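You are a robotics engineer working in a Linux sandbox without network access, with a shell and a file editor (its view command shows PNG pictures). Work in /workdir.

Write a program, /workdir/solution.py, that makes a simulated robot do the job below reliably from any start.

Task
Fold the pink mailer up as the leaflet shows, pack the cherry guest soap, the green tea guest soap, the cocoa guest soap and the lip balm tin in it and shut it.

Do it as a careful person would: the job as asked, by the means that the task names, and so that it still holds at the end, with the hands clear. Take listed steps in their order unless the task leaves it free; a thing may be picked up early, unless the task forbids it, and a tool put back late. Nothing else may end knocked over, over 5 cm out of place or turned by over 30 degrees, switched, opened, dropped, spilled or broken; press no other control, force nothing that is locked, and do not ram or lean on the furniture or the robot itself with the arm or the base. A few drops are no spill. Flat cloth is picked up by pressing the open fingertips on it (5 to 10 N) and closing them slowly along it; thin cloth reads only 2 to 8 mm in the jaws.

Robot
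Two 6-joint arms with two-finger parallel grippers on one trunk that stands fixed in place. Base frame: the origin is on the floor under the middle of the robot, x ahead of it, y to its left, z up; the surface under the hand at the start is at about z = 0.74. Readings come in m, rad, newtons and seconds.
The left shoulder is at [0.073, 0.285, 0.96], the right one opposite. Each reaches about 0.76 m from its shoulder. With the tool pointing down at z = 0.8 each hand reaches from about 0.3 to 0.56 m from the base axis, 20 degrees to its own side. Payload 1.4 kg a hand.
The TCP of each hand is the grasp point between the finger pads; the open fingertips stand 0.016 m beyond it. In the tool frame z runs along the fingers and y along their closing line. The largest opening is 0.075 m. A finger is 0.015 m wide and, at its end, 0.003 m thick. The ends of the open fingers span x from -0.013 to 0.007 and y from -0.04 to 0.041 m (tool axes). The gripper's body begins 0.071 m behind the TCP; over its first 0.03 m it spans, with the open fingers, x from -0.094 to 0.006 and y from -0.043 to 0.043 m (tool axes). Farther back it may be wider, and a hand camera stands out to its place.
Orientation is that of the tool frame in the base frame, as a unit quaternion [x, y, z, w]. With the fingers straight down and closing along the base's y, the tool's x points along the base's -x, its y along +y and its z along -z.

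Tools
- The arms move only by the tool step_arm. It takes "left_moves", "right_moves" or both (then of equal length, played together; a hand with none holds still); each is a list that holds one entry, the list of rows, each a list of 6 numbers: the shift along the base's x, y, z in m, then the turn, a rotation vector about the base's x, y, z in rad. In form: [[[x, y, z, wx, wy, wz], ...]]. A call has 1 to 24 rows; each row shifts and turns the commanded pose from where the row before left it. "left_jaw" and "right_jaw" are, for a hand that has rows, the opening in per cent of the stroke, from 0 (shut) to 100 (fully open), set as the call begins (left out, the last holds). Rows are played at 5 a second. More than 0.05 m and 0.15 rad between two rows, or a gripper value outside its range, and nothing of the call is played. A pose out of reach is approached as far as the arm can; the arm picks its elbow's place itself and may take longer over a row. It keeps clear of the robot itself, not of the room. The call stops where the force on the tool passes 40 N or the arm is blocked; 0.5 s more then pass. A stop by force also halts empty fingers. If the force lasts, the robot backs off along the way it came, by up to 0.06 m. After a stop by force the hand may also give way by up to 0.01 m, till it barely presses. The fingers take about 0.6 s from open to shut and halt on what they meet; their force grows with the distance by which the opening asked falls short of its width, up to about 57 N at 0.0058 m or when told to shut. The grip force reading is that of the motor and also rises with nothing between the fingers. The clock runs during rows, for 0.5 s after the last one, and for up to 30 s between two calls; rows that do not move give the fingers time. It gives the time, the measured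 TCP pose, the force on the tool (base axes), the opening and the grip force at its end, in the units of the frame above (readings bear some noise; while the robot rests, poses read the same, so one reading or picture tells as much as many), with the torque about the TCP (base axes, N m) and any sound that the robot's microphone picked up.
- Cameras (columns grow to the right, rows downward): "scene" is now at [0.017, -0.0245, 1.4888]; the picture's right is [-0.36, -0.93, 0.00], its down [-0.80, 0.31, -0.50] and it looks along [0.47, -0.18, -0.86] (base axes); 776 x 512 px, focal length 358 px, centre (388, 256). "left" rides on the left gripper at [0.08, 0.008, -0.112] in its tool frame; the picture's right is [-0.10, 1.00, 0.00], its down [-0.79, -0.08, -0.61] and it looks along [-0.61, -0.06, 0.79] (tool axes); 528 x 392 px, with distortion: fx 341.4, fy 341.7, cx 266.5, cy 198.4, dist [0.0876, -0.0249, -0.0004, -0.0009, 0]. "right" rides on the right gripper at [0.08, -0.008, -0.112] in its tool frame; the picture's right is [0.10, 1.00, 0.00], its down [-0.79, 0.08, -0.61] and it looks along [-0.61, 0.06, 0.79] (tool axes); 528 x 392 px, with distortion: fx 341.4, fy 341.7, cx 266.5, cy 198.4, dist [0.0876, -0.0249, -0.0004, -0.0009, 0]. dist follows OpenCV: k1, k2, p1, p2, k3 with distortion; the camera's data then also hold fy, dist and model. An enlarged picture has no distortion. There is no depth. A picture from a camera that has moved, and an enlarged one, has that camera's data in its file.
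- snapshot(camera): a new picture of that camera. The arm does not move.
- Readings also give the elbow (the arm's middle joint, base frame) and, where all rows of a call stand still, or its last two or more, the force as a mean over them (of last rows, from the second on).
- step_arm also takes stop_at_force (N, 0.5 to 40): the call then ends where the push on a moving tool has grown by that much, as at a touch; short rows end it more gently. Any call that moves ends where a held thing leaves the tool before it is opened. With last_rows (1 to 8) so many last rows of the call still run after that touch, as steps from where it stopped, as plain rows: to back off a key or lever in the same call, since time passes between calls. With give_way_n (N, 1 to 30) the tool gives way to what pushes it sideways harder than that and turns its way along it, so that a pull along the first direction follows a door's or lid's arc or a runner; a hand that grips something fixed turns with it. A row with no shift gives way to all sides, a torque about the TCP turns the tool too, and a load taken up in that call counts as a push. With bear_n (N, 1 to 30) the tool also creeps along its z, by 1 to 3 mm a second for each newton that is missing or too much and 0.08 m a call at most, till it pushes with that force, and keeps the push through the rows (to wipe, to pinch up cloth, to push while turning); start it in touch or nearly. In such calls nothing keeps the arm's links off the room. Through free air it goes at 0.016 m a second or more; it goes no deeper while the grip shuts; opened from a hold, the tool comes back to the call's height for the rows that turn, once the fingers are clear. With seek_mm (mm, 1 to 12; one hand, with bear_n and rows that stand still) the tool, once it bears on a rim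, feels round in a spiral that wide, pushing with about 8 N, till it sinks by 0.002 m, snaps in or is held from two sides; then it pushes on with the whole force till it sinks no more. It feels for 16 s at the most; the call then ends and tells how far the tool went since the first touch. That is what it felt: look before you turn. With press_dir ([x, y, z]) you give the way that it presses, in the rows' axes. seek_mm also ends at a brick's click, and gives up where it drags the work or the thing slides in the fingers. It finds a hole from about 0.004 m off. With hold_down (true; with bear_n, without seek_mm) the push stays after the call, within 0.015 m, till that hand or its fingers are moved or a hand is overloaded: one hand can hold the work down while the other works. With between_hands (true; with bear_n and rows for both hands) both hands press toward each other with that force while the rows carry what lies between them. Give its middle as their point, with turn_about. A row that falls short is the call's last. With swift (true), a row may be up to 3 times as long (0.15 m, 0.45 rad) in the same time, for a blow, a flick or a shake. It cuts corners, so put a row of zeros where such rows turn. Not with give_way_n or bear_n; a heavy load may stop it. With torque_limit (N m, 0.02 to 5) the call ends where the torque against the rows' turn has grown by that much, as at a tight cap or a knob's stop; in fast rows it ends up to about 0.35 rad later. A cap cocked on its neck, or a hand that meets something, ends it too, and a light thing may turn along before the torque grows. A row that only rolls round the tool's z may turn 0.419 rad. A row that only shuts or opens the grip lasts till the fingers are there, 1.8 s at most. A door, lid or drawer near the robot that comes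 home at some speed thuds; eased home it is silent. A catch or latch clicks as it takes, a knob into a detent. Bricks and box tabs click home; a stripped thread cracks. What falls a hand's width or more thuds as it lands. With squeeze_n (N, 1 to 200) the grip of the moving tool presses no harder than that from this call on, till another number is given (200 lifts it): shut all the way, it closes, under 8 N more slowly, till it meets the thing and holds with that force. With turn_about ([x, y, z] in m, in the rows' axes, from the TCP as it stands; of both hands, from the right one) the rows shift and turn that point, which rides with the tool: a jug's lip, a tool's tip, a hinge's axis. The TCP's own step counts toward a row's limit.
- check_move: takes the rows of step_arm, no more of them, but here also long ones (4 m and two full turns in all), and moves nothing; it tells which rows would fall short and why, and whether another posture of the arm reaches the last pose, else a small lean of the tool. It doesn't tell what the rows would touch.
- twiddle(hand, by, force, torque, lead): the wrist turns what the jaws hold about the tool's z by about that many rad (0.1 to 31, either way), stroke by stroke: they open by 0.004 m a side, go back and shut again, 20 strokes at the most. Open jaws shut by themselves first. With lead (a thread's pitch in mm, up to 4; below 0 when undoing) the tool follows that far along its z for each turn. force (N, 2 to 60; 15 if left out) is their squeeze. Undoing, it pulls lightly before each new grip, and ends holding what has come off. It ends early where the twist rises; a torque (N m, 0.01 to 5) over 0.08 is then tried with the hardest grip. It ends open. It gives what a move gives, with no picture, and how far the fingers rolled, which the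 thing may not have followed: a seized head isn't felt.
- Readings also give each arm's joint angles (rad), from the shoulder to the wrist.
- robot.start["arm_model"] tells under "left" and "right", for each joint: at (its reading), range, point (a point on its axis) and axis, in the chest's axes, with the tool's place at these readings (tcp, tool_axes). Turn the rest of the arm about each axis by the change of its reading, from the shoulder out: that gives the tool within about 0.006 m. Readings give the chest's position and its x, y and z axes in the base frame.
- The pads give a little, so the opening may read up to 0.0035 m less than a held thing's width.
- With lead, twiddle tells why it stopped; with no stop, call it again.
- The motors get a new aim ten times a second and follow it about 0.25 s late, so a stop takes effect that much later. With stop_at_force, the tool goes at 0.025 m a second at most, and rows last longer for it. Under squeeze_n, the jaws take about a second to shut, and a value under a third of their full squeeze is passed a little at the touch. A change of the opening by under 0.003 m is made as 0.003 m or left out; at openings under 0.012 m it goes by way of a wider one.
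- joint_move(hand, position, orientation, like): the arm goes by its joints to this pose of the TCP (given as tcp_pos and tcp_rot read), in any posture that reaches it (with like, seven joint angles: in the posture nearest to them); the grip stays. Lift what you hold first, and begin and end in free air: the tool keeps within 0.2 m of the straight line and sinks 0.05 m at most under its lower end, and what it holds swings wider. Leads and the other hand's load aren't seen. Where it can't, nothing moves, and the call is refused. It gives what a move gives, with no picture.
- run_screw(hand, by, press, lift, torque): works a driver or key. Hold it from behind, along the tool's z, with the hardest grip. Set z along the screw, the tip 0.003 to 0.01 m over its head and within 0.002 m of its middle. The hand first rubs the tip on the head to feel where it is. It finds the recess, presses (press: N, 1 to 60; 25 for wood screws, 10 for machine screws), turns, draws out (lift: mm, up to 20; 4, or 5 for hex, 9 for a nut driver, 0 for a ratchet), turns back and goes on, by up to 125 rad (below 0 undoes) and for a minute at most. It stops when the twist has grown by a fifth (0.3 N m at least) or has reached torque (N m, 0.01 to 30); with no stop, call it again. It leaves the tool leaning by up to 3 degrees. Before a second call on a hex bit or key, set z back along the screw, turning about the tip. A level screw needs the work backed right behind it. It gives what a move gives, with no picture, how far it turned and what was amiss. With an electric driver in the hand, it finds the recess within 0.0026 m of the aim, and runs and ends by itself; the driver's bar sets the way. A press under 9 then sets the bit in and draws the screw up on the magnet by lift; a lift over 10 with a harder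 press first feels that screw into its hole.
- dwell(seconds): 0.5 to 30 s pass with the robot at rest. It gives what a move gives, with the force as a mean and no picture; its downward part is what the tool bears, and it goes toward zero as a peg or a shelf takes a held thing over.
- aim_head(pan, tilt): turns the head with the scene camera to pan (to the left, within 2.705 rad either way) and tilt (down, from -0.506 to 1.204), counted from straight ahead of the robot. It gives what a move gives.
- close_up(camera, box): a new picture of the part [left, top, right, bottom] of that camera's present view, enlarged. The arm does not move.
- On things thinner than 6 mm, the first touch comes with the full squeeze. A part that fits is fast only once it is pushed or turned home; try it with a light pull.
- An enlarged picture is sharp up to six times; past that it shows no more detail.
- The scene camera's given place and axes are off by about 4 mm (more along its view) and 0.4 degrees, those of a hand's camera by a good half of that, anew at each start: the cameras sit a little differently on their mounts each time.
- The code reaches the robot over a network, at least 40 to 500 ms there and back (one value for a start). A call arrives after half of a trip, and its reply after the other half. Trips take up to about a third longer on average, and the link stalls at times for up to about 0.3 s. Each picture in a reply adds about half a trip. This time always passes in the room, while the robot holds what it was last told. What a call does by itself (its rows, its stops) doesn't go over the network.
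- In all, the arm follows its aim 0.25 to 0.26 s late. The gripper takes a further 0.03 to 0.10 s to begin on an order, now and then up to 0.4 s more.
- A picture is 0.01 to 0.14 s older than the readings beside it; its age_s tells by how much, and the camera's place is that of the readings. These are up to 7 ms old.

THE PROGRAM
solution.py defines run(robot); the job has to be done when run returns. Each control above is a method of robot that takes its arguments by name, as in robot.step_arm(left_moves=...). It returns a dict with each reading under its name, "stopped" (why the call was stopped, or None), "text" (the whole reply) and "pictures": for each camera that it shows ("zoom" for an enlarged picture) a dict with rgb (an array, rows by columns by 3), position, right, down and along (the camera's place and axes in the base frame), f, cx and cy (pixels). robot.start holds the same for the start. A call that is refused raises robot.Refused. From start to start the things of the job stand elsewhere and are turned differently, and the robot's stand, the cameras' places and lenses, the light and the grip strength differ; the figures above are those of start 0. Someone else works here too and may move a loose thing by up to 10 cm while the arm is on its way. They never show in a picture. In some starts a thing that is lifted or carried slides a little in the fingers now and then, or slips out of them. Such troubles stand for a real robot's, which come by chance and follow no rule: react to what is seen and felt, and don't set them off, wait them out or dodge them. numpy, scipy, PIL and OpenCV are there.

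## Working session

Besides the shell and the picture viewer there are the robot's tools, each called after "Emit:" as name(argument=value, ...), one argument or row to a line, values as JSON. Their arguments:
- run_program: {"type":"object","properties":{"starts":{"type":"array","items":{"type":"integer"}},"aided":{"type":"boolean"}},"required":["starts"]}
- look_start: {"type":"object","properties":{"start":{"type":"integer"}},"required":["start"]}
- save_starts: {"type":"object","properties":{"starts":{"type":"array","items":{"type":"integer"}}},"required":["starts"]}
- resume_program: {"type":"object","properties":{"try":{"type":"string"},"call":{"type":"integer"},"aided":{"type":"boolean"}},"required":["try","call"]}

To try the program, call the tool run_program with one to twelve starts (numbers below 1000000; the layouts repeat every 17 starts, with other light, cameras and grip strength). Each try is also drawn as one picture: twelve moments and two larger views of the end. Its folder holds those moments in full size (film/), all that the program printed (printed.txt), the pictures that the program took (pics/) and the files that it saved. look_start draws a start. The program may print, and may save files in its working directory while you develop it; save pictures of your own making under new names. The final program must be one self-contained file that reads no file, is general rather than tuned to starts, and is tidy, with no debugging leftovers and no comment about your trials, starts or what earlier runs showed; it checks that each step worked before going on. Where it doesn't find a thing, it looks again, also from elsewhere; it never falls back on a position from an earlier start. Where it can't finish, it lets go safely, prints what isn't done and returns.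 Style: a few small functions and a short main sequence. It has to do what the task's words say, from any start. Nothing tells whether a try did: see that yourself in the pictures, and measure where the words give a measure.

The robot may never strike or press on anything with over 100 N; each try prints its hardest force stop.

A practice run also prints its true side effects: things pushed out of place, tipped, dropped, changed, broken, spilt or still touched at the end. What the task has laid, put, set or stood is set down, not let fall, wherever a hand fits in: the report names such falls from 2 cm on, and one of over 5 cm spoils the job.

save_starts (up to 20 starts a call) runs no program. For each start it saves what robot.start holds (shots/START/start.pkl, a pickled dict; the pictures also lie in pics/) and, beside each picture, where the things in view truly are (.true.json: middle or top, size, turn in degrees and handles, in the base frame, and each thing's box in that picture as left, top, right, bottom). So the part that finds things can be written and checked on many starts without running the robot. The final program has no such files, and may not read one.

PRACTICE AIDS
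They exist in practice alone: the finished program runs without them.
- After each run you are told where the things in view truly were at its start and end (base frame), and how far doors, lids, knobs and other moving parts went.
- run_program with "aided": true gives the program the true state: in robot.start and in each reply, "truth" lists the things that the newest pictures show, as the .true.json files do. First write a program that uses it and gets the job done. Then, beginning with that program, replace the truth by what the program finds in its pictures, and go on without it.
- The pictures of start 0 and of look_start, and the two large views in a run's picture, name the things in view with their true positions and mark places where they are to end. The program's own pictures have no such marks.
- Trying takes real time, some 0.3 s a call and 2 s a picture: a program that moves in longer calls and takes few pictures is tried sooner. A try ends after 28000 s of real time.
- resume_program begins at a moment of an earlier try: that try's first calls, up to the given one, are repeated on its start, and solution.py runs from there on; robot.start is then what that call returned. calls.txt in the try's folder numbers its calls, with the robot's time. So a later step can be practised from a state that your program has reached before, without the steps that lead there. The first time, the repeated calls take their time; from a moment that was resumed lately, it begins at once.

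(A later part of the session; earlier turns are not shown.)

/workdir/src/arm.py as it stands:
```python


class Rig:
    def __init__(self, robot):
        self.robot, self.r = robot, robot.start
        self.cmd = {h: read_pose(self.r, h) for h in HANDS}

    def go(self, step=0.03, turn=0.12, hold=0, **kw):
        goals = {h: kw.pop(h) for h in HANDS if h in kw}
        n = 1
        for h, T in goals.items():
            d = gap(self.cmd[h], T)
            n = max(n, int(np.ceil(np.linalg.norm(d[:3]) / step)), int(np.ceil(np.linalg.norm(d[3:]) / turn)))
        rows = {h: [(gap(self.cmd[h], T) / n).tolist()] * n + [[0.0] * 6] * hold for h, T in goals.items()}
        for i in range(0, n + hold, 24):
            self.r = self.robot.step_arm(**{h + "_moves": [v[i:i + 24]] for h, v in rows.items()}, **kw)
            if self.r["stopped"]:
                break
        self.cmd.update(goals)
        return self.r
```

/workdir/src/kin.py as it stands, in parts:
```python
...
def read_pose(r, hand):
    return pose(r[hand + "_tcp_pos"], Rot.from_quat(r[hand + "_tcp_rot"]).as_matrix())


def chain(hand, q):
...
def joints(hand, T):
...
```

View /workdir/pics/m.png

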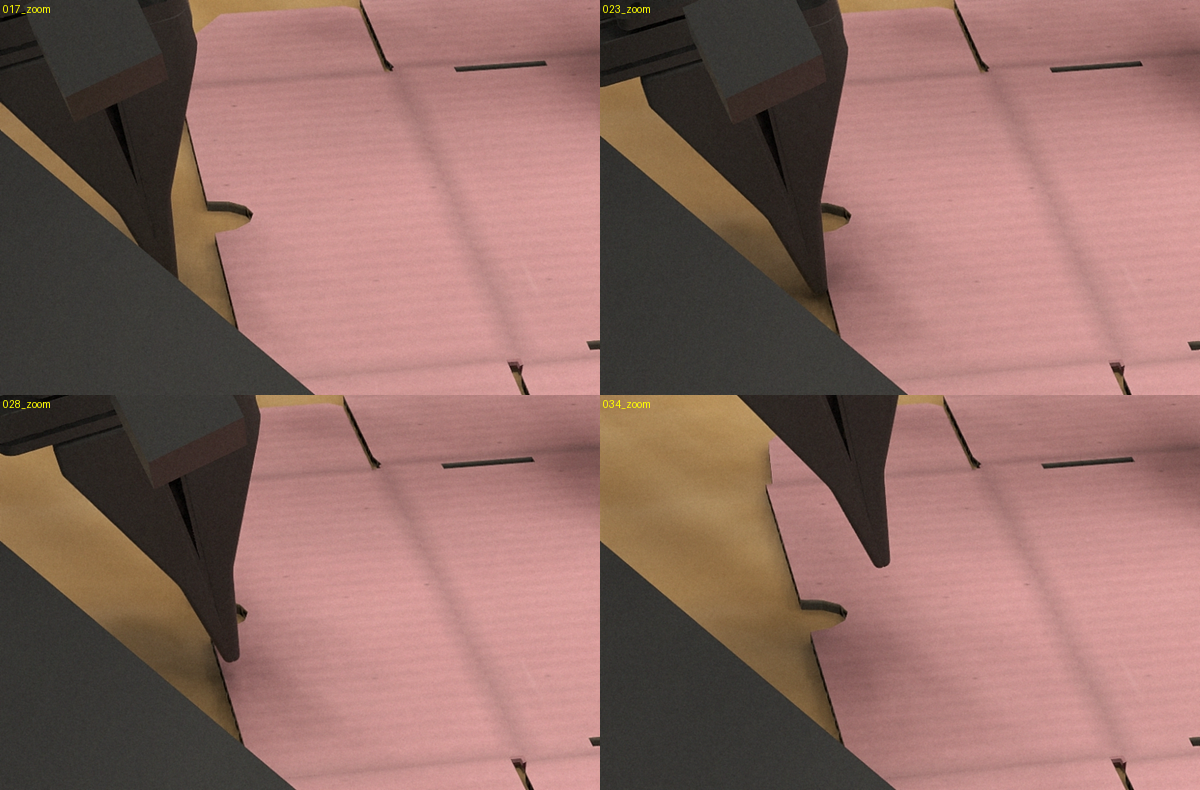

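```bash
cd /workdir; python3 - <<'E'
exec(open('dev.py').read())
np.set_printoptions(precision=2)
A=[];B=[]
for run in ('005_start14','005_start1'):
  for d in pickle.load(open(f'runs/{run}/fit.pkl','rb')):
    h=d['h']; T=read_pose(d['r'],h); q=joints(h,T); _,p,a=chain(h,q); F=np.array(d['r'][h+'_force']); Mo=np.array(d['r'][h+'_moment'])
    tau=np.cross(a,T[:3,3]-p)@F+a@Mo; A.append(q-joints(h,d['cmd'])); B.append(tau)
A,B=np.array(A),np.array(B)
for j in range(6): k=A[:,j]@B[:,j]/(A[:,j]@A[:,j]); print(j,'k',k.round(1),'corr',np.corrcoef(A[:,j],B[:,j])[0,1].round(2),'tau rms',B[:,j].std().round(3),'mean',B[:,j].mean().round(2),'lag rms deg',np.degrees(A[:,j].std()).round(2))
E
```

```text
0 k 8.4 corr 0.06 tau rms 0.69 mean 0.01 lag rms deg 0.29
1 k -19.6 corr -0.6 tau rms 0.659 mean 0.18 lag rms deg 0.97
2 k 53.3 corr 0.57 tau rms 1.66 mean 0.06 lag rms deg 1.01
3 k -44.4 corr -0.4 tau rms 1.306 mean 0.11 lag rms deg 0.69
4 k 7.0 corr 0.28 tau rms 0.231 mean 0.04 lag rms deg 0.54
5 k -0.6 corr -0.01 tau rms 0.192 mean -0.05 lag rms deg 0.51
```

```bash
cd /workdir; ls; cat dev.py; cat solution.py; cat last.sh
```

```text
cal_1.pkl
cal_14.pkl
calfit.py
caltest.py
dev.py
exp.py
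fitcol.py
fitcol2.py
geo.py
last.sh
mont.py
offcal.py
pics
runs
shots
solution.py
src
start0
tab.py
exec(open('/workdir/src/kin.py').read()+open('/workdir/src/card.py').read()+open('/workdir/src/body.py').read()+open('/workdir/src/arm.py').read())
import pickle,os,copy
np.set_printoptions(precision=1,suppress=True,linewidth=200)
SH={'front wall':'F','back wall':'B','lid':'LID','left outer wall':'lo','left wall top':'lt','left inner wall':'li','right outer wall':'ro','right wall top':'rt','right inner wall':'ri','left front ear':'lfe','right front ear':'rfe','left back ear':'lbe','right back ear':'rbe','left lid wing':'lw','right lid wing':'rw'}
class Spy:
    def __init__(s,robot,n): s.robot,s.n,s.start,s.Refused=robot,n,robot.start,robot.Refused
    def __getattr__(s,k):
        def f(**kw):
            s.n+=1
            return getattr(s.robot,k)(**kw)
        return f
def tool(yaw,lean=0,toward=0):
    "yaw of the tool; fingers lean by `lean` deg pointing toward azimuth `toward`"
    return rot(rot(Z,toward)@-Y,lean)@rot(Z,yaw)@DOWN
class Dev(Rig):
    def __init__(s,robot,start,resume=None):
        s.cal=pickle.load(open(f'/workdir/cal_{start}.pkl','rb'))
        Rig.__init__(s,Spy(robot,resume[1] if resume else 0)); s.log=open('log.txt','w'); s.states={}; s.ang={}
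        if resume:
            st=pickle.load(open(f'/workdir/runs/{resume[0]}/states.pkl','rb')); s.states={k:v for k,v in st.items() if k<=resume[1]}
            s.cmd,s.M,s.cam,s.ang=copy.deepcopy(s.states[max(s.states)])
        else: s.cam={k:v for k,v in robot.start['pictures']['scene'].items() if k!='rgb'}
        s.truth(robot.start)
    def base(s,h):
        x=s.cal[h]; c=np.array([.06,.3*SIDE[h],.96]); R=spin([x[15],x[16],0]); return pose(x[12:15]+c-R@c,R)
    def true(s,h,T=None):
        return s.base(h)@chain(h,joints(h,read_pose(s.r,h) if T is None else T)+s.cal[h][:6])[0]
    def order(s,h,T): return chain(h,joints(h,inv(s.base(h))@T)-s.cal[h][:6])[0]
    def truth(s,r):
        s.seen={}
        for t in r.get('truth') or []:
            if t['name']=='pink mailer': s.M=pose([*t['centre'][:2],.74],rot(Z,t['yaw']+90)); s.mt=t
            elif 'now' in t: n=t['name'][12:]; s.seen[SH.get(n,n)]=t['now']
        s.ang.update(s.seen)
    def tip(s,h): return apply(inv(s.M)@s.true(h),[0,0,.016])*1e3
    def at(s,h,p,R):
        T=s.M@pose(np.array(p)/1e3,R)@pose([0,0,-.016])
        if margin(h,T)<-.03: raise Exception(f'LIMIT {h} {p} {np.degrees(joints(h,T))}')
        return s.order(h,T)
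    def note(s,tag='',hands=HANDS):
        s.truth(s.r); m=getattr(s,'mt',None)
        o=f"{s.robot.n} {tag} "+' '.join(f"{h[0]}{s.tip(h)} F{np.array(s.r[h+'_force'])@s.M[:3,:3]}" for h in hands)
        o+=' '+' '.join(f'{k}={v:g}' for k,v in s.seen.items() if abs(v)>.5)+(f" M{m['centre']}{m['yaw']},{m['tilt']}" if m and m!=getattr(s,'lastm',0) and [m[k] for k in('centre','yaw','tilt')]!=[getattr(s,'lastm',{}).get(k) for k in('centre','yaw','tilt')] else '')+(f" STOP {s.r['stopped'][:110]}" if s.r['stopped'] else '')
        s.lastm=m or {}
        for h in HANDS:
            if s.r['stopped'] or any(k.startswith(h+' hand out') for k in s.r):
                if h in hands: s.cmd[h]=read_pose(s.r,h)
        for k,v in s.r.items():
            if 'sound' in k or 'micro' in k or 'reach' in k: o+=f' [{k}: {v}]'
        print(o,file=s.log,flush=True)
        s.states[s.robot.n]=copy.deepcopy((s.cmd,s.M,s.cam,s.ang)); pickle.dump(s.states,open('states.pkl','wb'))
        if any('hand out' in k for k in s.r): raise Exception('out of reach')
    def mv(s,h,p,R,tag='',**kw):
        if 'jaw' in kw: kw[h+'_jaw']=kw.pop('jaw')
        s.go(**{h:s.at(h,p,R)},**kw); s.note(tag,[h])
    def path(s,h,pts,tag='',**kw):
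        if 'jaw' in kw: kw[h+'_jaw']=kw.pop('jaw')
        rows=[]
        for p,R in pts:
            T=s.at(h,p,R); d=gap(s.cmd[h],T); n=int(max(np.linalg.norm(d[:3])/.03,np.linalg.norm(d[3:])/.14))+1
            rows+=[(d/n).tolist()]*n; s.cmd[h]=T
        for i in range(0,len(rows),24): s.r=s.robot.step_arm(**{h+'_moves':[rows[i:i+24]]},**kw)
        s.note(tag,[h])
    def zoom(s,p=(0,0,30),half=120):
        c=s.cam; q=apply(inv(cam_pose(c))@s.M,np.array(p)/1e3); x,y=pixels(c,q); k=half/1e3/q[2]*c['f']
        r=s.robot.close_up(camera='scene',box=[int(max(x-1.5*k,0)),int(max(y-k,0)),int(min(x+1.5*k,776)),int(min(y+k,512))]); s.truth(r); return r
    def snap(s,c='scene'):
        r=s.robot.snapshot(camera=c); s.truth(r); return r
exec(open('/workdir/dev.py').read())
def run(robot):
    g=Dev(robot,14,('007_start14',1))
    H=tool(-30,30,-50)
    g.mv("left",(25,60,60),H,jaw=0)
    R=tool(90,22,50)
    g.mv('right',(-140,-40,60),R,jaw=0)
    for z in (12,5,2,-1,-4,-7): g.mv('left',(25,60,z),H,'down',step=.01)
    for z in (12,5,2,0,-2): g.mv('right',(-140,-40,z),R,'down',step=.01)
    g.zoom((-100,-20,10),50)
    for u in (-132,-128,-125,-122): g.mv('right',(u,-40,0),R,'in',step=.003)
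    g.zoom((-100,-20,10),50)
    for a in (3,6,10,15,20,30,40):
        g.mv('right',(-64-58*np.cos(np.radians(a)),-40,58*np.sin(np.radians(a))),R,f'arc{a}',step=.003)
        if a in(10,40): g.zoom((-100,-20,10),50)
d=$(ls -d runs/* | sort | tail -1); echo $d; cat $d/log.txt; f=$(ls $d/pics/*.png 2>/dev/null | grep -v /000_); [ -n "$f" ] && python3 mont.py m ${1:-2} ${2:-600} $f
```

```bash
cd /workdir; cat src/kin.py src/card.py src/body.py src/arm.py
```

```text
import numpy as np
import cv2
from scipy.spatial.transform import Rotation as Rot

HANDS = ("left", "right")
SIDE = {"left": 1, "right": -1}
DOWN = np.diag([-1.0, 1.0, -1.0])
X, Y, Z = np.eye(3)
UPPER, FORE, CRANK, WRIST = 0.26393, 0.245, 0.06006, 0.07473
TCP = np.array([0.044, 0.0, 0.16556])
LOW = np.array([-2.583, -1.536, 0.035, -1.536, -1.536, -2.059])
HIGH = np.array([3.019, 2.059, 3.054, 1.536, 1.536, 2.059])


def spin(v):
    return cv2.Rodrigues(np.asarray(v, float))[0]


def rot(axis, deg):
    return spin(np.asarray(axis, float) / np.linalg.norm(axis) * np.radians(deg))


def pose(p, R=np.eye(3)):
    T = np.eye(4)
    T[:3, :3], T[:3, 3] = R, p
    return T


def inv(T):
    return pose(-T[:3, :3].T @ T[:3, 3], T[:3, :3].T)


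def apply(T, p):
    return np.asarray(p, float) @ T[:3, :3].T + T[:3, 3]


def gap(A, B):
    return np.r_[B[:3, 3] - A[:3, 3], Rot.from_matrix(B[:3, :3] @ A[:3, :3].T).as_rotvec()]


def shifted(T, d):
    return pose(T[:3, 3] + d[:3], spin(d[3:]) @ T[:3, :3])


def read_pose(r, hand):
    return pose(r[hand + "_tcp_pos"], Rot.from_quat(r[hand + "_tcp_rot"]).as_matrix())


def chain(hand, q):
    s = SIDE[hand]
    p, R = np.array([0.06, 0.3 * s, 0.96]), np.eye(3)
    points, axes = [], []
    for axis, angle, link in zip((-s * Z, Y, Y, Y, -s * X, -s * Z), q,
                                 (0.02 * X, UPPER * Z, [-CRANK, 0, FORE], WRIST * Z, 0 * Z, TCP)):
        points.append(p)
        axes.append(R @ axis)
        R = R @ spin(axis * angle)
        p = p + R @ link
    return pose(p, R), np.array(points), np.array(axes)


def joints(hand, T):
    s, R = SIDE[hand], T[:3, :3]
    w = T[:3, 3] - R @ TCP - [0.06, 0.3 * s, 0.96]
    yaw = np.arctan2(w[1], w[0])
    R = spin(-yaw * Z) @ R
    pitch = np.arctan2(R[0, 2], R[2, 2]) % (2 * np.pi)
    R = spin(-pitch * Y) @ R
    r, z = np.hypot(w[0], w[1]) - 0.02 - WRIST * np.sin(pitch), w[2] - WRIST * np.cos(pitch)
    fore = np.hypot(FORE, CRANK)
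    c = (r * r + z * z - UPPER ** 2 - fore ** 2) / (2 * UPPER * fore)
    bend = np.arccos(np.clip(c, -1, 1))
    q2 = np.arctan2(r, z) - np.arctan2(fore * np.sin(bend), UPPER + fore * np.cos(bend))
    q3 = bend + np.arctan2(CRANK, FORE) - max(c - 1, 0) * 10
    return np.array([-s * yaw, q2, q3, pitch - q2 - q3, -s * np.arctan2(-R[1, 2], R[2, 2]),
                     -s * np.arctan2(-R[0, 1], R[0, 0])])


def margin(hand, T):
    q = joints(hand, T)
    return min((q - LOW).min(), (HIGH - q).min(), q[2] - 0.45)


CARD = 0.003
EAR = [(67.3, 100), (67.3, 156.8), (70.5, 160), (109.8, 160), (122.7, 137), (125.5, 100)]
PANELS = {
    "base": (None, None, None, [(-64, -103.2), (-64, 103.2), (64, 103.2), (64, -103.2)]),
    "front": ("base", (-64, 0), Y, [(-64, -101.3), (-127, -101.3), (-127, -10.3), (-121.5, -9), (-118, -5.5), (-116.5, 0),
                                    (-118, 5.5), (-121.5, 9), (-127, 10.3), (-127, 101.3), (-64, 101.3)]),
    "back": ("base", (64, 0), -Y, [(64, -101.3), (64, 101.3), (127.3, 101.3), (127.3, -101.3)]),
    "lid": ("back", (127.3, 0), -Y, [(127.3, -93.7), (127.3, 93.7), (252, 93.7), (252, -93.7)]),
    "tuck": ("lid", (251, 0), -Y, [(251, -88.3), (251, 88.3), (288, 88.3), (296, 86.7), (303, 82), (307.8, 75), (309.5, 67),
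                                   (309.5, -67), (307.8, -75), (303, -82), (296, -86.7), (288, -88.3)]),
}
for _h, _s in SIDE.items():
    for _name, _parent, _v, _shape in (
            ("front ear", "front", 99.8, [(-u, v) for u, v in EAR]),
            ("back ear", "back", 99.8, EAR),
            ("outer", "base", 103.2, [(-64.2, 103.2), (-65.3, 110), (-65.3, 167.6), (65.3, 167.6), (65.3, 110), (64.2, 103.2)]),
            ("top", _h + " outer", 166.4, [(-61.3, 166.4), (-61.2, 173.1), (61.2, 173.1), (61.3, 166.4)]),
            ("inner", _h + " top", 173.1, [(-61.2, 173.1), (-58.2, 234.5), (58.2, 234.5), (61.2, 173.1)]),
            ("wing", "lid", 91.4, [(129.8, 91.4), (131, 102), (135.5, 111), (143, 120), (153, 129), (166, 138), (182, 147),
                                   (226.2, 147), (246, 91.4)])):
        PANELS[f"{_h} {_name}"] = (_parent, (0, _s * _v), _s * X, [(u, _s * v) for u, v in _shape])
SLOTS = [[(a * 20.5, b * 95), (a * 20.5, b * 99.5), (a * 47, b * 99.5), (a * 47, b * 95)] for a in (1, -1) for b in (1, -1)]


def flat_outline(spacing=4.0):
    """Points on the cut edges of the flat blank's top face, and their outward normals."""
    polys = [np.float32(p[3]) for p in PANELS.values()]
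    points, normals = [], []
    for poly in polys + [np.float32(s) for s in SLOTS]:
        hole = len(poly) == 4 and np.ptp(poly[:, 1]) < 5
        for a, b in zip(poly, np.roll(poly, -1, 0)):
            length = np.linalg.norm(b - a)
            n = np.array([b[1] - a[1], a[0] - b[0]]) / length
            if (cv2.pointPolygonTest(poly, tuple(map(float, (a + b) / 2 + 0.5 * n)), False) > 0) != hole:
                n = -n
            count = max(1, round(length / spacing))
            for t in (np.arange(count) + 0.5) / count:
                p = a + t * (b - a)
                if hole or all(cv2.pointPolygonTest(q, tuple(map(float, p + k * n)), False) < 0 for q in polys for k in (1, 4)):
                    points.append([*p / 1000, CARD])
                    normals.append([*n, 0])
    return np.array(points), np.array(normals)


def cam_pose(pic):
    u, _, vt = np.linalg.svd(np.array([pic["right"], pic["down"], pic["along"]], float).T)
    return pose(pic["position"], u @ vt)


def pixels(pic, q):
    """Pixel places of points given in the camera's own frame."""
    z = np.maximum(q[..., 2], 1e-3)
    x, y = q[..., 0] / z, q[..., 1] / z
    if pic.get("dist") is not None:
        k1, k2, p1, p2 = pic["dist"][:4]
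        r = np.minimum(x * x + y * y, 1.5)
        k = 1 + k1 * r + k2 * r * r
        x, y = x * k + 2 * p1 * x * y + p2 * (r + 2 * x * x), y * k + p1 * (r + 2 * y * y) + 2 * p2 * x * y
    return np.stack([x * pic["f"] + pic["cx"], y * pic.get("fy", pic["f"]) + pic["cy"]], -1)


def sample(img, px):
    px = np.float32(px - 0.5)
    return cv2.remap(img, px[..., 0], px[..., 1], cv2.INTER_LINEAR, borderValue=0)


# Spheres that cover an arm: frame (0 tool, 1 wrist link, 2 forearm), x, y, z, radius in mm, and
# whether the sphere rides on a finger. Those with a y have a twin on the other side.
BALLS = [(0, 0, 1, 11, 5, 1), (0, -1, 2, 1, 7, 1), (0, -4, 2, -10, 9, 1), (0, -17, 2, -10, 6, 1), (0, -3, 3, -26, 9, 1),
         (0, -16, 3, -26, 9, 1), (0, -30, 3, -24, 7, 1), (0, -4, 6, -44, 11, 1), (0, -24, 6, -44, 11, 1), (0, -46, 6, -42, 10, 1),
         (0, -6, 10, -64, 13, 1), (0, -35, 10, -62, 13, 1), (0, -62, 10, -60, 13, 1), (0, -85, 12, -63, 13, 1),
         (0, -10, 30, -84, 15, 0), (0, -44, 30, -84, 15, 0), (0, -82, 30, -85, 15, 0), (0, -10, 0, -84, 15, 0), (0, -84, 0, -95, 20, 0),
         (0, -44, 0, -118, 31, 0), (0, -45, 0, -161, 33, 0), (0, 84, 0, -121, 20, 0), (0, 45, 0, -124, 10, 0), (0, 10, 0, -124, 10, 0),
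         (1, -73, 0, 3, 30, 0), (1, -71, 0, -24, 30, 0), (1, -5, 0, -71, 49, 0),
         (2, 0, 0, -50, 38, 0), (2, 0, 0, -110, 37, 0), (2, 0, 0, -170, 40, 0)]
BALLS = np.array(BALLS + [(f, x, -y, z, r, -j) for f, x, y, z, r, j in BALLS if y], float)
RADII = BALLS[:, 4] / 1000
ON_TIP = (BALLS[:, 5] != 0) & (BALLS[:, 3] > -15)


def turns(axis, a):
    """Rotation matrices about a coordinate axis, for an array of angles."""
    R = np.zeros(np.shape(a) + (3, 3))
    i, j = (axis + 1) % 3, (axis + 2) % 3
    R[..., axis, axis] = 1
    R[..., i, i] = R[..., j, j] = np.cos(a)
    R[..., j, i] = np.sin(a)
    R[..., i, j] = -np.sin(a)
    return R


def posture(hand, T, opening=0.0):
    """For an array of tool poses: the slack to the joints' ends (rad) and the centres of the arm's spheres."""
    s, R = SIDE[hand], T[..., :3, :3]
    W = T[..., :3, 3] - R @ TCP
    w = W - [0.06, 0.3 * s, 0.96]
    yaw = np.arctan2(w[..., 1], w[..., 0])
    R1 = turns(2, yaw)
    z = np.einsum("...ji,...j->...i", R1, R[..., 2])
    pitch = np.arctan2(z[..., 0], z[..., 2]) % (2 * np.pi)
    R4 = R1 @ turns(1, pitch)
    L = np.swapaxes(R4, -1, -2) @ R
    r, h = np.hypot(w[..., 0], w[..., 1]) - 0.02 - WRIST * np.sin(pitch), w[..., 2] - WRIST * np.cos(pitch)
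    fore = np.hypot(FORE, CRANK)
    c = (r * r + h * h - UPPER ** 2 - fore ** 2) / (2 * UPPER * fore)
    bend = np.arccos(np.clip(c, -1, 1))
    q2 = np.arctan2(r, h) - np.arctan2(fore * np.sin(bend), UPPER + fore * np.cos(bend))
    q3 = bend + np.arctan2(CRANK, FORE)
    q = np.stack([-s * yaw, q2, q3, pitch - q2 - q3, -s * np.arctan2(-L[..., 1, 2], L[..., 2, 2]),
                  -s * np.arctan2(-L[..., 0, 1], L[..., 0, 0])], -1)
    slack = np.minimum(np.minimum(q - LOW, HIGH - q).min(-1), (0.96 - c) * 2)
    local = BALLS[:, 1:4] / 1000 + np.outer(BALLS[:, 5], Y) * opening / 2
    centres = np.zeros(yaw.shape + (len(BALLS), 3))
    for k, (Rk, pk) in enumerate(((R, T[..., :3, 3]), (R4, W), (R1 @ turns(1, q2 + q3), W - WRIST * R4[..., 2]))):
        centres[..., BALLS[:, 0] == k, :] = local[BALLS[:, 0] == k] @ np.swapaxes(Rk, -1, -2) + pk[..., None, :]
    return slack, centres


def shelf_gap(centres):
    d = np.maximum(0, np.maximum([-1, -0.52, 0.84] - centres, centres - [0.19, 0.52, 0.895]))
    return (np.linalg.norm(d, axis=-1) - RADII).min(-1)


def arm_gap(a, b):
    d = (a * a).sum(-1)[..., :, None] + (b * b).sum(-1)[..., None, :] - 2 * a @ np.swapaxes(b, -1, -2)
    return (np.sqrt(np.maximum(d, 0)) - RADII[:, None] - RADII).min((-1, -2))


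class Rig:
    def __init__(self, robot):
        self.robot, self.r = robot, robot.start
        self.cmd = {h: read_pose(self.r, h) for h in HANDS}

    def go(self, step=0.03, turn=0.12, hold=0, **kw):
        goals = {h: kw.pop(h) for h in HANDS if h in kw}
        n = 1
        for h, T in goals.items():
            d = gap(self.cmd[h], T)
            n = max(n, int(np.ceil(np.linalg.norm(d[:3]) / step)), int(np.ceil(np.linalg.norm(d[3:]) / turn)))
        rows = {h: [(gap(self.cmd[h], T) / n).tolist()] * n + [[0.0] * 6] * hold for h, T in goals.items()}
        for i in range(0, n + hold, 24):
            self.r = self.robot.step_arm(**{h + "_moves": [v[i:i + 24]] for h, v in rows.items()}, **kw)
            if self.r["stopped"]:
                break
        self.cmd.update(goals)
        return self.r
```

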